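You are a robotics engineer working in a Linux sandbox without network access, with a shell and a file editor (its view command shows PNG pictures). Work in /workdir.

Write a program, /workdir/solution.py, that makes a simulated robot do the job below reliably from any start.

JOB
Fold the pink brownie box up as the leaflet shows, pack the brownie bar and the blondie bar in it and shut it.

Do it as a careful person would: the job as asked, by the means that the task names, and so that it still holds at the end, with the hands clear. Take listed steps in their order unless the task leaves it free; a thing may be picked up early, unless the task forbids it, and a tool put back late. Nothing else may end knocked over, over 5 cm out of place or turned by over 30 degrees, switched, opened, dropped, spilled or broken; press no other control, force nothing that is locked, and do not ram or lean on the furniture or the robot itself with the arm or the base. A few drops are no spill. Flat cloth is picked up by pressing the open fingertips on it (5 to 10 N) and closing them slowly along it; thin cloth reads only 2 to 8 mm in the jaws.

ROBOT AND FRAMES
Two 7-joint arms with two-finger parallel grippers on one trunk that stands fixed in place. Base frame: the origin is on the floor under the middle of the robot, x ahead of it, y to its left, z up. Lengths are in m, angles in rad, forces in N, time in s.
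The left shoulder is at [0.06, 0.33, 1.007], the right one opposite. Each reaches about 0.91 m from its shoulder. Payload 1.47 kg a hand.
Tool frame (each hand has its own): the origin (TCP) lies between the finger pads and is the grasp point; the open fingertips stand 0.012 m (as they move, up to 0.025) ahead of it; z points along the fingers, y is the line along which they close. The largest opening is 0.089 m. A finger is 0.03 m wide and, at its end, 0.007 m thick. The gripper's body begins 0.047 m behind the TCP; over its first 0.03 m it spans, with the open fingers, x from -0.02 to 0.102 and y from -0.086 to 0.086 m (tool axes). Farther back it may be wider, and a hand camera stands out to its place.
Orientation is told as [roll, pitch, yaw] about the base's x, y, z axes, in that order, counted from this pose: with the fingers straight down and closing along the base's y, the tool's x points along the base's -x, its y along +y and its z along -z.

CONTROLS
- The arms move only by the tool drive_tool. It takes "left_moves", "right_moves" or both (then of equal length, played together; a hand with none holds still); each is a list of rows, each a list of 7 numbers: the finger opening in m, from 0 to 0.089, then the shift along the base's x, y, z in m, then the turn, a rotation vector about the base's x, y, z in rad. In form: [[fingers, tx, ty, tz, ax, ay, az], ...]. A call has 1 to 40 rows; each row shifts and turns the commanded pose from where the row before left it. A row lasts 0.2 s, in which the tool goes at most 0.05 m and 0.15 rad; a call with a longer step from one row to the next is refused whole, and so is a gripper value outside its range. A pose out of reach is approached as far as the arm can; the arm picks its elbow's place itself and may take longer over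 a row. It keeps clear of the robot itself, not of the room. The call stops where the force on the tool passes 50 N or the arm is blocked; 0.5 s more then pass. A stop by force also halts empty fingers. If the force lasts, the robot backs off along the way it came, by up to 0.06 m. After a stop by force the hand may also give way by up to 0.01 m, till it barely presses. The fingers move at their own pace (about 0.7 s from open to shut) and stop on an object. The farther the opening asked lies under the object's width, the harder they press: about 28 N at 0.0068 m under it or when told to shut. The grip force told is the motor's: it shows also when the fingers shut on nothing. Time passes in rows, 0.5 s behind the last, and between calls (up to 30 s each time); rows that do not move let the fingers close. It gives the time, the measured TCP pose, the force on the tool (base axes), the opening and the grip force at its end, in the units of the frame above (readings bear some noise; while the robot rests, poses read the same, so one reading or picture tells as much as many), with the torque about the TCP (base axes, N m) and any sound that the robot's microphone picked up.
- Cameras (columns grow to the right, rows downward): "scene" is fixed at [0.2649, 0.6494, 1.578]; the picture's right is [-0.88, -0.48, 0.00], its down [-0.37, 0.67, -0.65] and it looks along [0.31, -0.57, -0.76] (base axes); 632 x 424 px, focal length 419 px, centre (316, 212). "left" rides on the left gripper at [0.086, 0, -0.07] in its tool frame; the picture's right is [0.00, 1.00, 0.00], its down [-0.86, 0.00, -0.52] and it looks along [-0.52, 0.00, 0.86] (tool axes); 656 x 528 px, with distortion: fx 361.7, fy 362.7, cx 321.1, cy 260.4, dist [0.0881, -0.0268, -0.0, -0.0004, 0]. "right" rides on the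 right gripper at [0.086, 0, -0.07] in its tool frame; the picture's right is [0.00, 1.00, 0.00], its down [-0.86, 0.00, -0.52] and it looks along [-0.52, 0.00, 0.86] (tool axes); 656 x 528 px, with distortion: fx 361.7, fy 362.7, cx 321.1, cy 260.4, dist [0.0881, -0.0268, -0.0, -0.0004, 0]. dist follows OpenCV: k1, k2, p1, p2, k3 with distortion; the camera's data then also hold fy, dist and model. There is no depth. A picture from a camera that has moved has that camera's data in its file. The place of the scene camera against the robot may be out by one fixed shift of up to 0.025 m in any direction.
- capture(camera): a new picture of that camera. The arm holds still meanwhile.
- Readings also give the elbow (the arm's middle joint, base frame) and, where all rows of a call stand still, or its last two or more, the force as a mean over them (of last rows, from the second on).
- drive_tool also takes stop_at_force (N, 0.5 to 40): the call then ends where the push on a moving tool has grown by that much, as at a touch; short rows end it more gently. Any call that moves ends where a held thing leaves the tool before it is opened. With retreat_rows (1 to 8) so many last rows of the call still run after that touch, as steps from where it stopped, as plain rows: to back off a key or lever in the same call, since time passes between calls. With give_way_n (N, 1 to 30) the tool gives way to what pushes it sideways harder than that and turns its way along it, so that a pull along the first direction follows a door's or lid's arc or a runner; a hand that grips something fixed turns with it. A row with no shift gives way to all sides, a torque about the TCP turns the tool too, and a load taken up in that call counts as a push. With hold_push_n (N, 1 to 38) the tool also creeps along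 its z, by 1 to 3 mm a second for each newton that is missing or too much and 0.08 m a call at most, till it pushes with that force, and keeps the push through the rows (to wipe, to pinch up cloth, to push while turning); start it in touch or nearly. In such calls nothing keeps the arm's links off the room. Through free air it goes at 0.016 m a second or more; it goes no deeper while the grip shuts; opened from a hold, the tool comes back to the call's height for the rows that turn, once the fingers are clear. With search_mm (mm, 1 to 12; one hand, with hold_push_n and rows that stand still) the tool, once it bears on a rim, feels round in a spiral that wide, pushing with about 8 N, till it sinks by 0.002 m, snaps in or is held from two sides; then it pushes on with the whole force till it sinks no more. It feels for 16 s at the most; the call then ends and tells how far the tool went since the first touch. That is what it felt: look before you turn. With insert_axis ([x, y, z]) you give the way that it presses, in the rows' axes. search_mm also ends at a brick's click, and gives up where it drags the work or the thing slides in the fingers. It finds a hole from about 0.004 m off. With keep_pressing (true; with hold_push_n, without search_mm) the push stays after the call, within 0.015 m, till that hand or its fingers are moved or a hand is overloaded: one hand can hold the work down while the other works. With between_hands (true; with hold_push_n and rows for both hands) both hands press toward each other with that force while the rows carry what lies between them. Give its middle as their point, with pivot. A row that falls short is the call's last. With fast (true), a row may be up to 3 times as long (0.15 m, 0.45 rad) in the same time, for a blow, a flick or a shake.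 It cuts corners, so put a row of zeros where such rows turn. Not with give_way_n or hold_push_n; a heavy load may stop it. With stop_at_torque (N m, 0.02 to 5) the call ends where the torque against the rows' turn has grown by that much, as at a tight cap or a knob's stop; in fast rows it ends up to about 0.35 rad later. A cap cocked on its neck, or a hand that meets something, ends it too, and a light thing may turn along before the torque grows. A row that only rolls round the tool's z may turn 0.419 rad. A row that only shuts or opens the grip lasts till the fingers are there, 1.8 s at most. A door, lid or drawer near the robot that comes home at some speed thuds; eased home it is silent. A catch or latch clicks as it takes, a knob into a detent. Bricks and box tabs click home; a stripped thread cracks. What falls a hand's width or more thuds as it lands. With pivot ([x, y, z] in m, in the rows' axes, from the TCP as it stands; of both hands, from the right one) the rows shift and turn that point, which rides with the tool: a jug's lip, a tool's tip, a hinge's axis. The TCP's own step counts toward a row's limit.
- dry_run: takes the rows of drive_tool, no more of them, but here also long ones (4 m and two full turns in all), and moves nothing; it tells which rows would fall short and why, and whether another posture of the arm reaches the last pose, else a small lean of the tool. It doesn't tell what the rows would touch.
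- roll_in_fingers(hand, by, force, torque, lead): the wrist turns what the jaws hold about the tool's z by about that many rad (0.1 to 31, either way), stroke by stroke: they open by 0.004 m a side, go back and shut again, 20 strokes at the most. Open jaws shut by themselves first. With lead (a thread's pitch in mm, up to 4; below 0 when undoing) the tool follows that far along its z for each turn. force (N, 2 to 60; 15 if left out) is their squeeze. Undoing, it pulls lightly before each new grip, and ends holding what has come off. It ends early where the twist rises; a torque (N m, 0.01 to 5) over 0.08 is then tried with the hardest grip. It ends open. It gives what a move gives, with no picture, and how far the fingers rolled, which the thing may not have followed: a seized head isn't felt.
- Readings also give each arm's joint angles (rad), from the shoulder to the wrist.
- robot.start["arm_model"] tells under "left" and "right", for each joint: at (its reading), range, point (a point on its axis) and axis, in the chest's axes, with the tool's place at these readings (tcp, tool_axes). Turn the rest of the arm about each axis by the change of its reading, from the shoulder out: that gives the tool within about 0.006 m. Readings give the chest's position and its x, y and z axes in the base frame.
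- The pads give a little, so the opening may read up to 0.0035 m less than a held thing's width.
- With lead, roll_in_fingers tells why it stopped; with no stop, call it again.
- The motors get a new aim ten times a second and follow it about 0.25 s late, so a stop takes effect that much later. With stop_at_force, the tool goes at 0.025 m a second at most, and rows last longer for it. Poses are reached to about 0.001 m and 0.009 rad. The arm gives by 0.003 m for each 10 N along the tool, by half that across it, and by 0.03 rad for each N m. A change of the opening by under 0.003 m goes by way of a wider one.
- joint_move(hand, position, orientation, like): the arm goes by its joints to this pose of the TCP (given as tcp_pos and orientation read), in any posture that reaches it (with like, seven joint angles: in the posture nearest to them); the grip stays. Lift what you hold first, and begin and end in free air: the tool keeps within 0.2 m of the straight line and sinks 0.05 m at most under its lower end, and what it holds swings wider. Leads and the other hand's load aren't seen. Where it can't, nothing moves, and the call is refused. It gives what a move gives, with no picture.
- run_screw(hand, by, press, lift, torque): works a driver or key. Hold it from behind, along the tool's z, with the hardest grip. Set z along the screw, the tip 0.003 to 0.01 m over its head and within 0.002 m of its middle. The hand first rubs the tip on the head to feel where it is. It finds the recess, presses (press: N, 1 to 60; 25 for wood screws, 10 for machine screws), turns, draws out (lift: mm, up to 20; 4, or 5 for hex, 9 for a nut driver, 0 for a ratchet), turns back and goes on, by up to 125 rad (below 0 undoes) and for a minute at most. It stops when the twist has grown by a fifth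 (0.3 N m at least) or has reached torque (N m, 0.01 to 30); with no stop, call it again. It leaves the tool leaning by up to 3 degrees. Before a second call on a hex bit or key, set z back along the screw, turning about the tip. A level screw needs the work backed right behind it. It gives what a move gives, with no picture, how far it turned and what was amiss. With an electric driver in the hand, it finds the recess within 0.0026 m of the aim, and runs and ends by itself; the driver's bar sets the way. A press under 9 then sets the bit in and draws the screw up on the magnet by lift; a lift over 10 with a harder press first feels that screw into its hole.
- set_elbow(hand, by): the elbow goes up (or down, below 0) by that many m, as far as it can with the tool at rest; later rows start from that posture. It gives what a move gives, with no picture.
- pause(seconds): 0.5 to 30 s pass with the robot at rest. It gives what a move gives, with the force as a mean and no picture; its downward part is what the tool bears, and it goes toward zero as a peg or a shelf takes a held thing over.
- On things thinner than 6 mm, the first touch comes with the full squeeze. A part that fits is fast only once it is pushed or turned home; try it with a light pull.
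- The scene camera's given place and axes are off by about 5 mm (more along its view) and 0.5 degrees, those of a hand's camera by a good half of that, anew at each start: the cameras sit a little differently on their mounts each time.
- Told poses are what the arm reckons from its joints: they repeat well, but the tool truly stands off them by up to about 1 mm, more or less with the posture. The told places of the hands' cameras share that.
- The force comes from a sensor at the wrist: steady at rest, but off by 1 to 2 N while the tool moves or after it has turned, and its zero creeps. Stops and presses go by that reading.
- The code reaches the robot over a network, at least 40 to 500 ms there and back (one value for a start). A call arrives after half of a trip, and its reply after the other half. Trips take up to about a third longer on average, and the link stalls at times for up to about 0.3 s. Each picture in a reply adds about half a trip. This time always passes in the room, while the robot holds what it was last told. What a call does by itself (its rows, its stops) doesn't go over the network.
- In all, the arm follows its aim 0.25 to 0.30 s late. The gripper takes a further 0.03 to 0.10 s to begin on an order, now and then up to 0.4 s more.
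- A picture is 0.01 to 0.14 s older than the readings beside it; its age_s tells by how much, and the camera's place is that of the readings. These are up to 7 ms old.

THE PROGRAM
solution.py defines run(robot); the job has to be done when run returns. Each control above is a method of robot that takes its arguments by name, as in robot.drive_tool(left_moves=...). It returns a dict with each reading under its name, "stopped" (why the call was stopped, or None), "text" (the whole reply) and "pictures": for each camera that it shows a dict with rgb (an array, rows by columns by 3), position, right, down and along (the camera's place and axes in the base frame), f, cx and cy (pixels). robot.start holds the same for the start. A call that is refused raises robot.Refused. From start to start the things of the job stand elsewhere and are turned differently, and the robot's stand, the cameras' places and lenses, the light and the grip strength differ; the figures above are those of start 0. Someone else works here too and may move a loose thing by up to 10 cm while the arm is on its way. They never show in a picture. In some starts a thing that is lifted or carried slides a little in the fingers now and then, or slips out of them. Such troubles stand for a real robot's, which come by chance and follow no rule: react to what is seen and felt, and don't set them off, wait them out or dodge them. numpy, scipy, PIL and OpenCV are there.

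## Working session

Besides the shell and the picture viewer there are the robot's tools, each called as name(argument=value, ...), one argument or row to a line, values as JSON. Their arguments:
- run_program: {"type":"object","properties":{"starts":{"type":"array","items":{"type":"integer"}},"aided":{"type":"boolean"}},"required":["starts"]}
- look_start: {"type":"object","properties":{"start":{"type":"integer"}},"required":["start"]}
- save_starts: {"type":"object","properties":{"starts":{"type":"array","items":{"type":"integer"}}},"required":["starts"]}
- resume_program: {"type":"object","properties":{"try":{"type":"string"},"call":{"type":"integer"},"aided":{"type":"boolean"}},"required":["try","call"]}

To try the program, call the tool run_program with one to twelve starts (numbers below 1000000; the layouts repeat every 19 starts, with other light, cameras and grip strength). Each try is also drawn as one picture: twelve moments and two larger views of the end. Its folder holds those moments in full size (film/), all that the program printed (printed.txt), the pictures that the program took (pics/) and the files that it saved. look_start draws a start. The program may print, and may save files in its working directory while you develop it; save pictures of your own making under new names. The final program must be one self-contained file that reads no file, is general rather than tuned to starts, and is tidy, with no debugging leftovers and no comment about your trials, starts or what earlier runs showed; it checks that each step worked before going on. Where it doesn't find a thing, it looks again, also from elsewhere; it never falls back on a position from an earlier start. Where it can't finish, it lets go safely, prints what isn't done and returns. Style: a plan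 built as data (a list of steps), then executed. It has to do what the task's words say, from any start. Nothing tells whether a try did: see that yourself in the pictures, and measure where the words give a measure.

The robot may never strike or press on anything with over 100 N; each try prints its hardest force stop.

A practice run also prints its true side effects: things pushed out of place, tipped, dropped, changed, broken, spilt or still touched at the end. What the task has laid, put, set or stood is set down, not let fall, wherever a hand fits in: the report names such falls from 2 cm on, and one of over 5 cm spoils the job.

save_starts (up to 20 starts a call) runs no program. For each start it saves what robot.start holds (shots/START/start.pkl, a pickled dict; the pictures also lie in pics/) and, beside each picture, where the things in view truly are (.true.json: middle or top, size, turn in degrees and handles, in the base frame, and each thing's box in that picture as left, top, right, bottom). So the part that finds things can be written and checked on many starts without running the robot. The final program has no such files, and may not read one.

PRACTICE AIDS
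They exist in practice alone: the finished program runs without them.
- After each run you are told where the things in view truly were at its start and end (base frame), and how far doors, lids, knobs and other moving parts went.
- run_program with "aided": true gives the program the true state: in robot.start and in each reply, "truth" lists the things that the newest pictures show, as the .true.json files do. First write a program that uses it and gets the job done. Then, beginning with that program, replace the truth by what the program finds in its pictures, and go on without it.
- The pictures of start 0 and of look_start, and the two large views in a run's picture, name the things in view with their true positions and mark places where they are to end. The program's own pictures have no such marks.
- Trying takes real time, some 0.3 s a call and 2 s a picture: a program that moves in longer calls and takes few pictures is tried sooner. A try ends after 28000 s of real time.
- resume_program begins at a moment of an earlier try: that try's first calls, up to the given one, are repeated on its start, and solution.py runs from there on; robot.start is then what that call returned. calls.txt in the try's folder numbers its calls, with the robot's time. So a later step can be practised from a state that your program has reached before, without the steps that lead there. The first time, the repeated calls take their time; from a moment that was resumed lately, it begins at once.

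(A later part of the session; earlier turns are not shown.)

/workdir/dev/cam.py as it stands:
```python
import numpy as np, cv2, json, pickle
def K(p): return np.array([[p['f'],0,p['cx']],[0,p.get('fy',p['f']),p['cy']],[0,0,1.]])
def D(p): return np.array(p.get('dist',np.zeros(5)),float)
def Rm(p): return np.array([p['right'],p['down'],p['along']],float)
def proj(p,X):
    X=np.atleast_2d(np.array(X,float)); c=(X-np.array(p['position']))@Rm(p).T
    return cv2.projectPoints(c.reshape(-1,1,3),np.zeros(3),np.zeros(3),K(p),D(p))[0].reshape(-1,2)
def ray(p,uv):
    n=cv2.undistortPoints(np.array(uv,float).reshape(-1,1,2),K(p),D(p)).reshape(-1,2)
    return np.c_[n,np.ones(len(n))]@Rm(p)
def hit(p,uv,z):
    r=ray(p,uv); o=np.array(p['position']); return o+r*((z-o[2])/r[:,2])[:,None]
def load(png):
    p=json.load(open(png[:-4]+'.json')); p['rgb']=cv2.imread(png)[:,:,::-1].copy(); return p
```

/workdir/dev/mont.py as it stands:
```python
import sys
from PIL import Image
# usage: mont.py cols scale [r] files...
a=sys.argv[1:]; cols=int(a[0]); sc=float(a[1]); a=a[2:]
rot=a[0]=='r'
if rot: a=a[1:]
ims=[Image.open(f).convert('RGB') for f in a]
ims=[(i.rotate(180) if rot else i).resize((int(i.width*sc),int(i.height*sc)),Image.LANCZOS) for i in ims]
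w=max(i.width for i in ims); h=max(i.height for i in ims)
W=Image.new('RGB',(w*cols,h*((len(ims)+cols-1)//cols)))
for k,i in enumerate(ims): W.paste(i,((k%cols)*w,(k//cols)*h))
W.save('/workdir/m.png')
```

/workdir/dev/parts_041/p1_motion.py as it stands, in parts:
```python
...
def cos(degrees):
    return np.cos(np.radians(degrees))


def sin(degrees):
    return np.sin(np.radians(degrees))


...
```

View /workdir/m2.png

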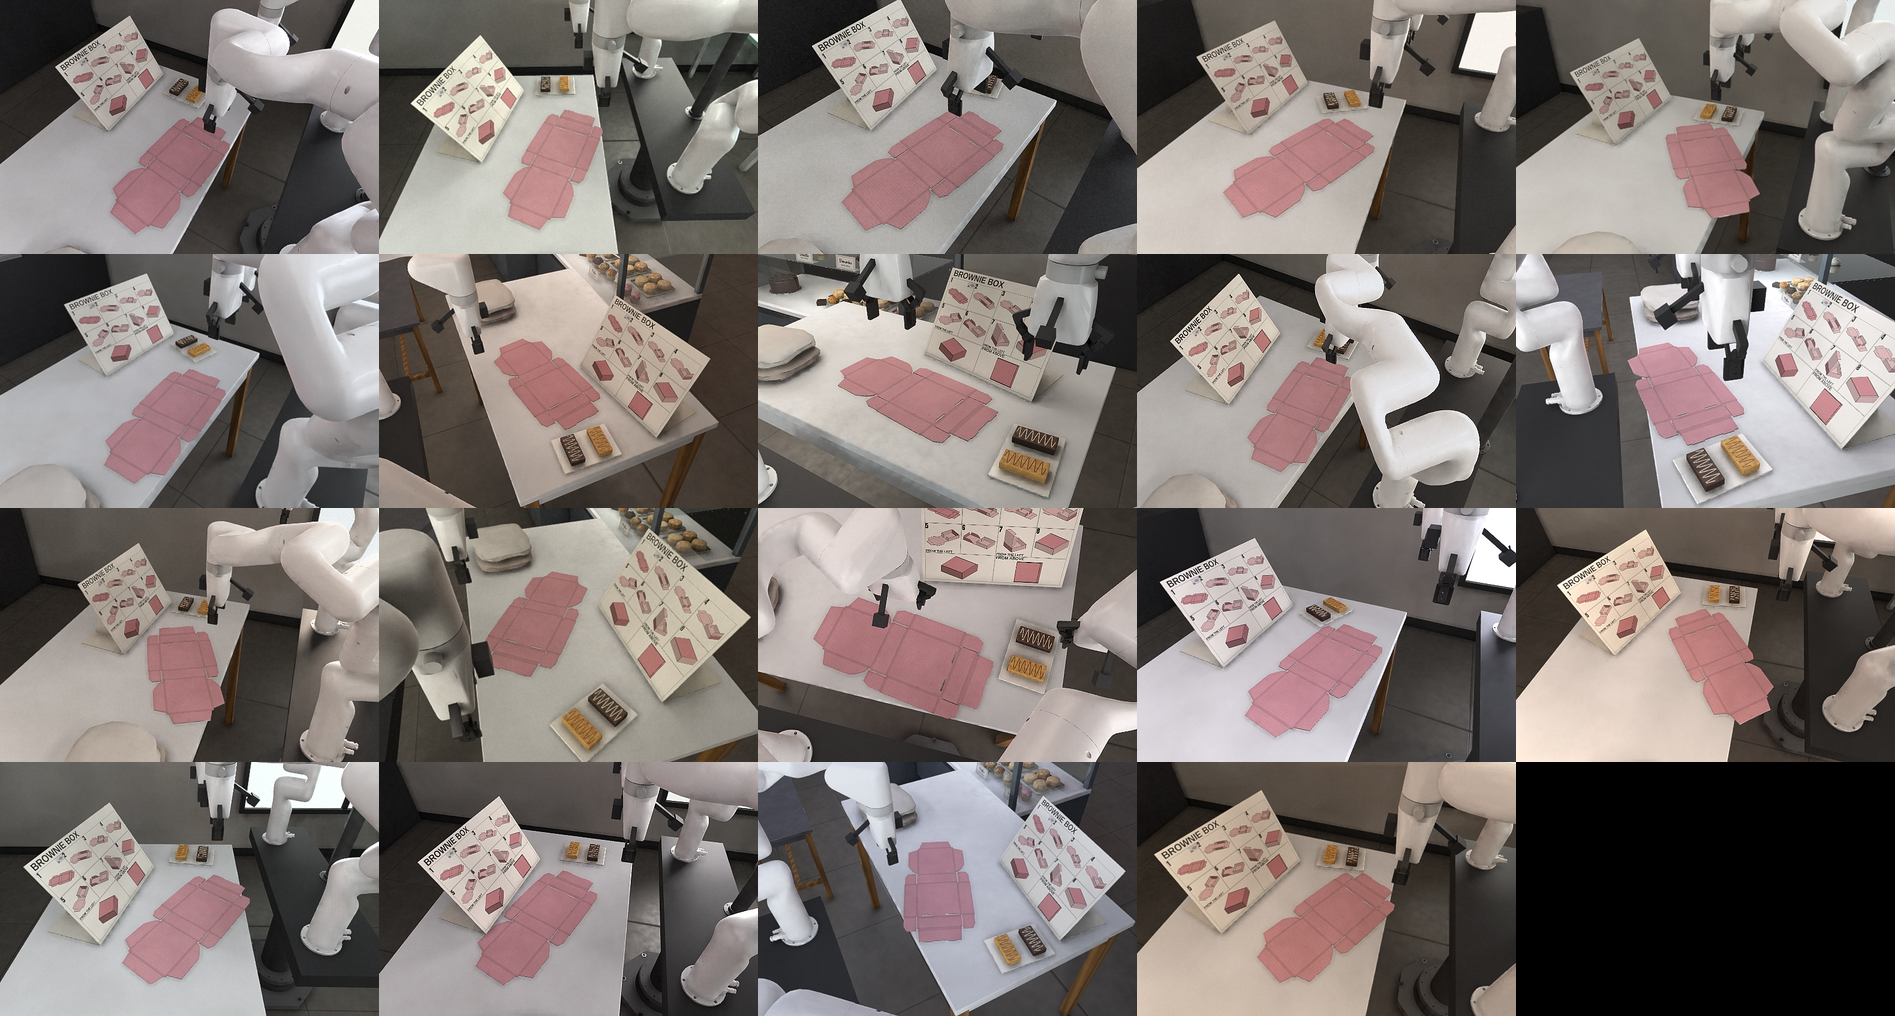

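View /workdir/m.png

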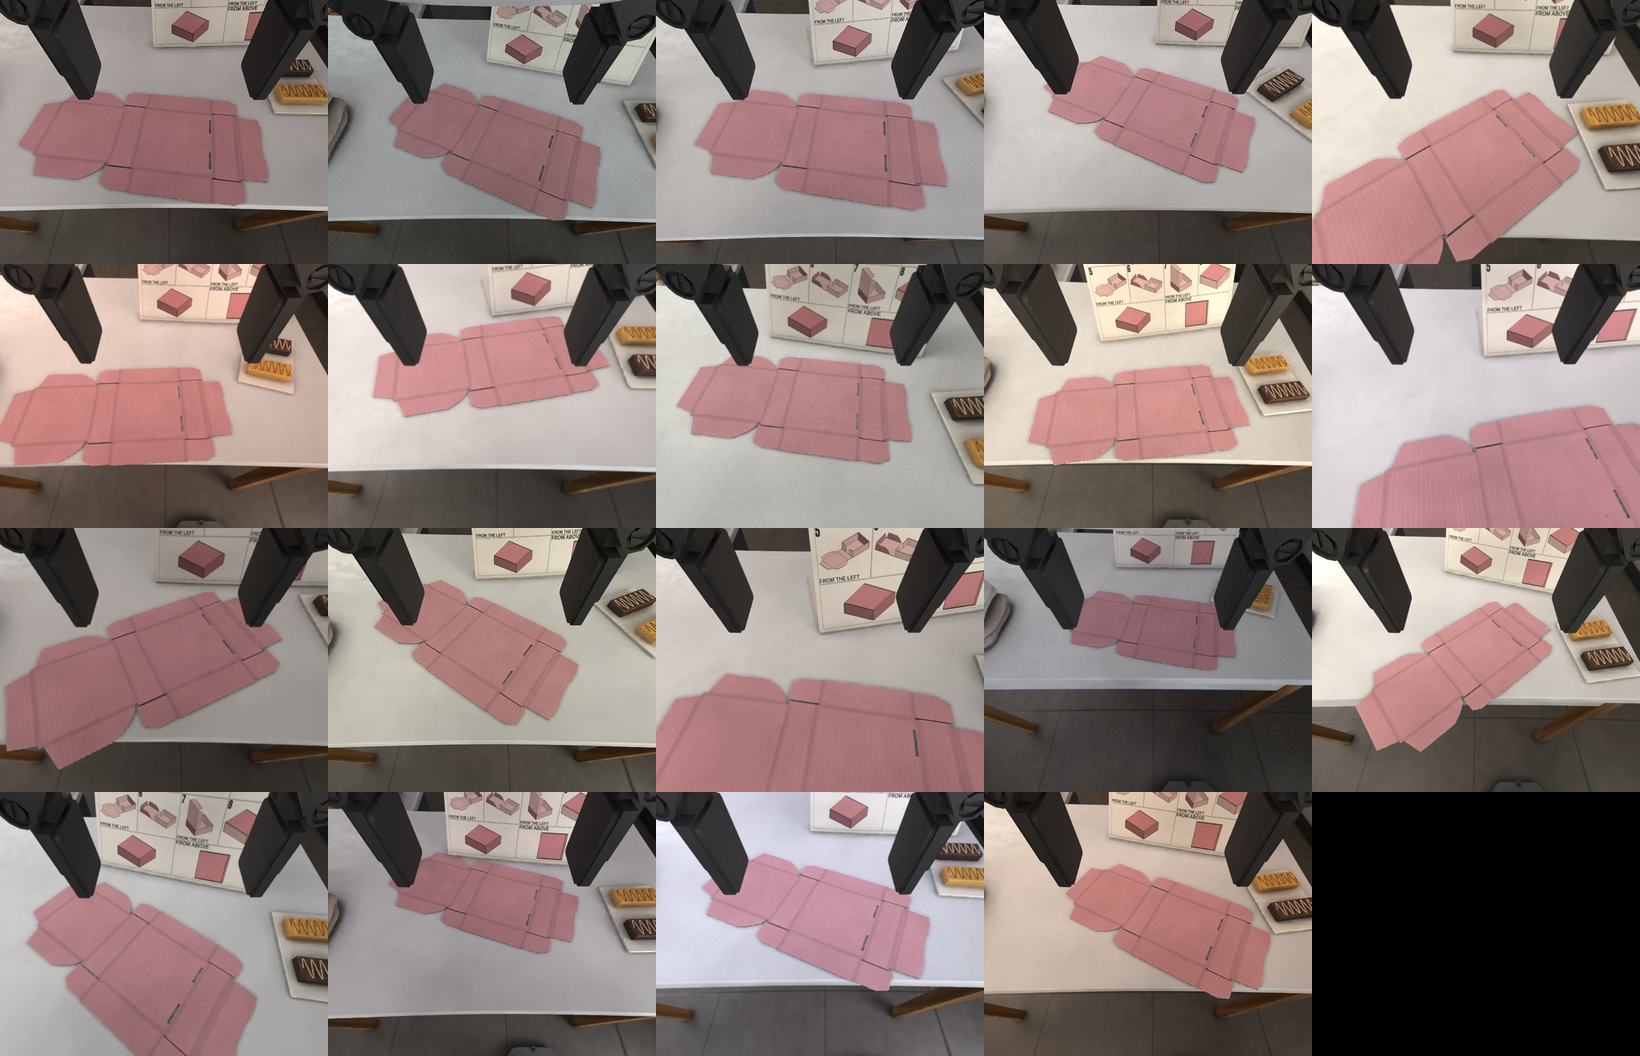

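```bash
cd /workdir/dev; cat > col.py <<'E'
from cam import *
np.set_printoptions(precision=2,suppress=True,linewidth=200)
def white(rgb):
    p=rgb[::4,::4].reshape(-1,3); p=p[np.ptp(p,axis=1)<0.25*p.max(1)]; return np.median(p[p[:,1]>=np.percentile(p[:,1],60)],0)
A={k:[] for k in('pink','table','brownie bar','blondie bar','finger','white')}
for s in range(19):
  for c in('scene','left','right'):
    p=load(f'../shots/{s}/pics/000_{c}.png'); T={t['name']:t for t in json.load(open(f'../shots/{s}/pics/000_{c}.true.json'))['things']}
    rgb=cv2.GaussianBlur(p['rgb'].astype('f4'),(0,0),1); w=white(rgb); n=rgb/w; A['white'].append(w)
    def samp(t,hx,hy,z):
        g=np.random.uniform(-1,1,(200,2))*[hx,hy]; a=np.radians(t['yaw']); P=np.c_[g@[[np.cos(a),np.sin(a)],[-np.sin(a),np.cos(a)]]+t['centre'][:2],np.full(200,z)]
        uv=proj(p,P).round().astype(int); ok=(uv>=0).all(1)&(uv<rgb.shape[1::-1]).all(1)
        return np.median(n[uv[ok,1],uv[ok,0]],0) if ok.mean()>.7 else None
    for k,nm,a in(('pink','pink brownie box',(.06,.06,.787)),('brownie bar',)*2+((.04,.018,.81),),('blondie bar',)*2+((.04,.018,.81),)):
        if nm in T and (k=='pink' or c!='scene'):
            v=samp(T[nm],*a)
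            if v is not None: A[k].append(v)
    if c!='scene': A['finger'].append(np.median(n[400:440,120:150].reshape(-1,3),0))
for k,v in A.items():
    if not v: continue
    v=np.array(v); f=np.c_[v,(v[:,0]+v[:,2]-2*v[:,1])/v.sum(1),(v[:,0]-v[:,1])/v.sum(1),(v[:,0]-v[:,2])/v.sum(1)]
    print(k,len(v)); print(np.percentile(f,[0,10,50,90,100],axis=0))
E
python3 col.py; cd ..; grep -n "fold_side\|fold_lid_panel\|fold_ear" runs/035*/log.txt | head -24 | cut -c1-200; for d in runs/*; do echo -n "$(basename $d):$(ls $d/pics 2>/dev/null | grep -c png) "; done; python3 -c "
import json
for t in json.load(open('shots/3/pics/000_left.true.json'))['things']+json.load(open('shots/3/pics/000_right.true.json'))['things']:
    if 'pink' not in t['name']: print(t)"; cat shots/3/pics/000_left.json
```

```text
pink 45
[[0.82 0.59 0.64 0.05 0.04 0.03]
 [0.86 0.62 0.65 0.12 0.1  0.09]
 [0.92 0.66 0.7  0.13 0.11 0.09]
 [1.   0.72 0.76 0.13 0.11 0.1 ]
 [1.1  0.96 0.98 0.13 0.12 0.1 ]]
brownie bar 26
[[ 0.24  0.23  0.24 -0.06 -0.01  0.01]
 [ 0.36  0.31  0.27  0.01  0.01  0.02]
 [ 0.52  0.44  0.38  0.02  0.06  0.11]
 [ 0.58  0.51  0.45  0.03  0.08  0.13]
 [ 1.28  1.19  1.15  0.03  0.09  0.14]]
blondie bar 28
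[[ 0.73  0.52  0.28 -0.12  0.04  0.16]
 [ 0.75  0.55  0.29 -0.04  0.11  0.25]
 [ 0.86  0.62  0.34 -0.03  0.13  0.28]
 [ 0.92  0.69  0.4  -0.02  0.13  0.29]
 [ 1.77  1.52  1.08 -0.02  0.14  0.3 ]]
finger 38
[[ 0.19  0.19  0.18 -0.07 -0.05 -0.04]
 [ 0.2   0.2   0.2   0.    0.   -0.  ]
 [ 0.23  0.23  0.22  0.01  0.01  0.02]
 [ 0.27  0.27  0.26  0.01  0.02  0.03]
 [ 0.49  0.51  0.54  0.02  0.03  0.03]]
white 57
[[118.42 107.39  96.36  -0.02  -0.02  -0.03]
 [152.55 150.29 150.09  -0.01  -0.    -0.  ]
 [189.95 183.68 177.32   0.     0.01   0.02]
 [222.71 213.29 207.01   0.01   0.03   0.05]
 [232.81 223.04 226.93   0.05   0.05   0.07]]
2:13.6 #3 fold_side l[-115.8 22.  8.6]g30 F[-5. -2.5 -0.1] r[ 35.2 -21.7 2.9]g0 F[-2.6 -4.3 22.9] box[0.5 0.5]-0.3
7:37.4 #9 fold_side l[112.5 21.6 8.1]g30 F[-4.9 -3.3 -0.1] r[-35.3 -22.3 2.8]g0 F[ 0. -0.9 26.6] box[0. 0.]0.0
13:65.1 #16 fold_ear l[108.6 122.8 14.8]g0 F[-6.9 -3.2 -0.5] rF[-0.8 -1.8 14.1] box[0. 0.]0.0
14:71.5 #17 fold_ear l[51.6 51.1 15. ]g0 F[-7.3 -3.2 -0.2] rF[-0.3 -1.1 13.4] box[0. 0.]0.0 RS=74 RBE=159
15:73.4 #18 fold_ear l[ 51.3 102.4 68. ]g0 F[-6.3 -3. -0.1] rF[ 0. -1. 13.] box[0. 0.]0.0 RBE=90
16:75.8 #19 fold_ear l[-112.1 122.8 14.8]g0 F[-6.8 -3.2 -0.4] rF[-0.2 -1.2 13.4] box[0. 0.]0.0
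17:82.3 #20 fold_ear l[-54.2 50.9 15. ]g0 F[-5.7 -2.9 -0.4] rF[-0.2 -1.2 13.3] box[0. 0.]0.0 LS=73 LBE=163
18:84.1 #21 fold_ear l[-54.2 102.6 67.2]g0 F[-6.6 -2.9 -0.6] rF[-0.1 -0.8 13. ] box[0. 0.]0.0 LBE=92
20:91.4 #23 fold_ear r[ 109.6 -123.7 16.7]g0 F[-0.1 -0. -0.1] lF[-7.3 -3.4 23.8] box[0. 0.]0.0
21:97.8 #24 fold_ear r[ 52.3 -50.9 16.8]g0 F[-0.7 0. 0.6] lF[-7.1 -3.2 24.1] box[0. 0.]0.0 RFE=160
22:99.8 #25 fold_ear r[ 51.7 -101.5 68.8]g0 F[-0.3 -0. 0.1] lF[-7.4 -3.1 24.6] box[0. 0.]0.0 RFE=90
23:102.3 #26 fold_ear r[-111.8 -123.6 16.6]g0 F[-0.2 -0.2 0.2] lF[-7.5 -3.2 25. ] box[0. 0.]0.0
24:108.7 #27 fold_ear r[-53.5 -51.3 16.3]g0 F[ 0.4 -0. 0.4] lF[-6.9 -3.3 23.9] box[0. 0.]0.0 LFE=161
25:111.4 #28 fold_ear r[ -52.4 -101.9 68.2]g0 F[ 0.2 -0.1 -0.1] lF[-7. -3.3 24.9] box[0. 0.]0.0 LFE=91
55:170.7 #60 fold_lid_panel l[-104.5 234.6 4.1]g30 F[-4.8 -2.4 -0.5] r[ 35.4 190.1 3.1]g0 F[ 1.9 3.7 16.2] box[-0. -0.2]-0.0
63:199.2 #69 fold_lid_panel l[ 98.6 235. 4.4]g30 F[-5.3 -3. -0.5] r[ -8.9 185.8 2.9]g0 F[-1.4 -5.6 25.5] box[-1.4 -1.7]0.3
002_start7:19 003_start7:5 004_start7:6 005_start7:7 006_start7:4 007_start7:4 008_start7:4 009_start7:4 010_start7:0 011_start7:0 012_start7:0 013_start7:0 014_start7:3 015_start7:3 016_start14:3 017_start2:3 018_start7:5 019_start7:3 020_start7:3 021_start7:0 022_start7:0 023_start7:7 024_start7:0 025_start7:2 026_start7:2 027_start7:1 028_start7:1 029_start7:1 030_start7:0 031_start7:0 032_start7:2 033_start7:0 034_start7:0 035_start7:3 036_start7:0 037_start7:0 038_start7:0 039_start7:0 040_start7:0 041_start7:0 {'name': 'brownie bar', 'centre': [0.682, -0.148, 0.8], 'size': [0.1, 0.046, 0.02], 'yaw': 123.0, 'tilt': 0, 'foot_top_z': [0.79, 0.81], 'box': [14, 324, 111, 390]}
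{'name': 'blondie bar', 'centre': [0.607, -0.197, 0.8], 'size': [0.1, 0.046, 0.02], 'yaw': 123.0, 'tilt': 0, 'foot_top_z': [0.79, 0.81], 'box': [-19, 270, 45, 344]}
{'name': 'serving slab', 'centre': [0.644, -0.173, 0.787], 'size': [0.13, 0.19, 0.006], 'yaw': 123.0, 'tilt': 0, 'foot_top_z': [0.784, 0.79], 'box': [-20, 242, 132, 395]}
{'name': 'brownie bar', 'centre': [0.682, -0.148, 0.8], 'size': [0.1, 0.046, 0.02], 'yaw': 123.0, 'tilt': 0, 'foot_top_z': [0.79, 0.81], 'box': [304, 317, 389, 379]}
{'name': 'blondie bar', 'centre': [0.607, -0.197, 0.8], 'size': [0.1, 0.046, 0.02], 'yaw': 123.0, 'tilt': 0, 'foot_top_z': [0.79, 0.81], 'box': [261, 265, 352, 335]}
{'name': 'serving slab', 'centre': [0.644, -0.173, 0.787], 'size': [0.13, 0.19, 0.006], 'yaw': 123.0, 'tilt': 0, 'foot_top_z': [0.784, 0.79], 'box': [239, 238, 407, 383]}
{"position": [0.346, 0.1669, 1.1367], "right": [0.0006, 1.0, -0.001], "down": [0.8562, -0.0001, 0.5166], "along": [0.5166, -0.0012, -0.8562], "f": 361.7, "cx": 321.1, "cy": 260.4, "fy": 362.7, "dist": [0.0881, -0.0268, -0.0, -0.0004, 0], "model": "radial", "age_s": 0.035}
```

```bash
cd /workdir; ls runs/035_start7/pics runs/018_start7/pics runs/023_start7/pics | grep png | tr '\n' ' '; python3 dev/mont.py 3 0.9 runs/035_start7/pics/*.png shots/8/pics/000_right.png $(ls runs/018_start7/pics/*.png | tail -2)
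```

```text
000_left.png 000_right.png 000_scene.png 040_left.png 048_left.png 051_right.png 053_right.png 055_right.png 057_right.png 059_right.png 062_right.png 064_right.png 000_left.png 000_right.png 000_scene.png 
```

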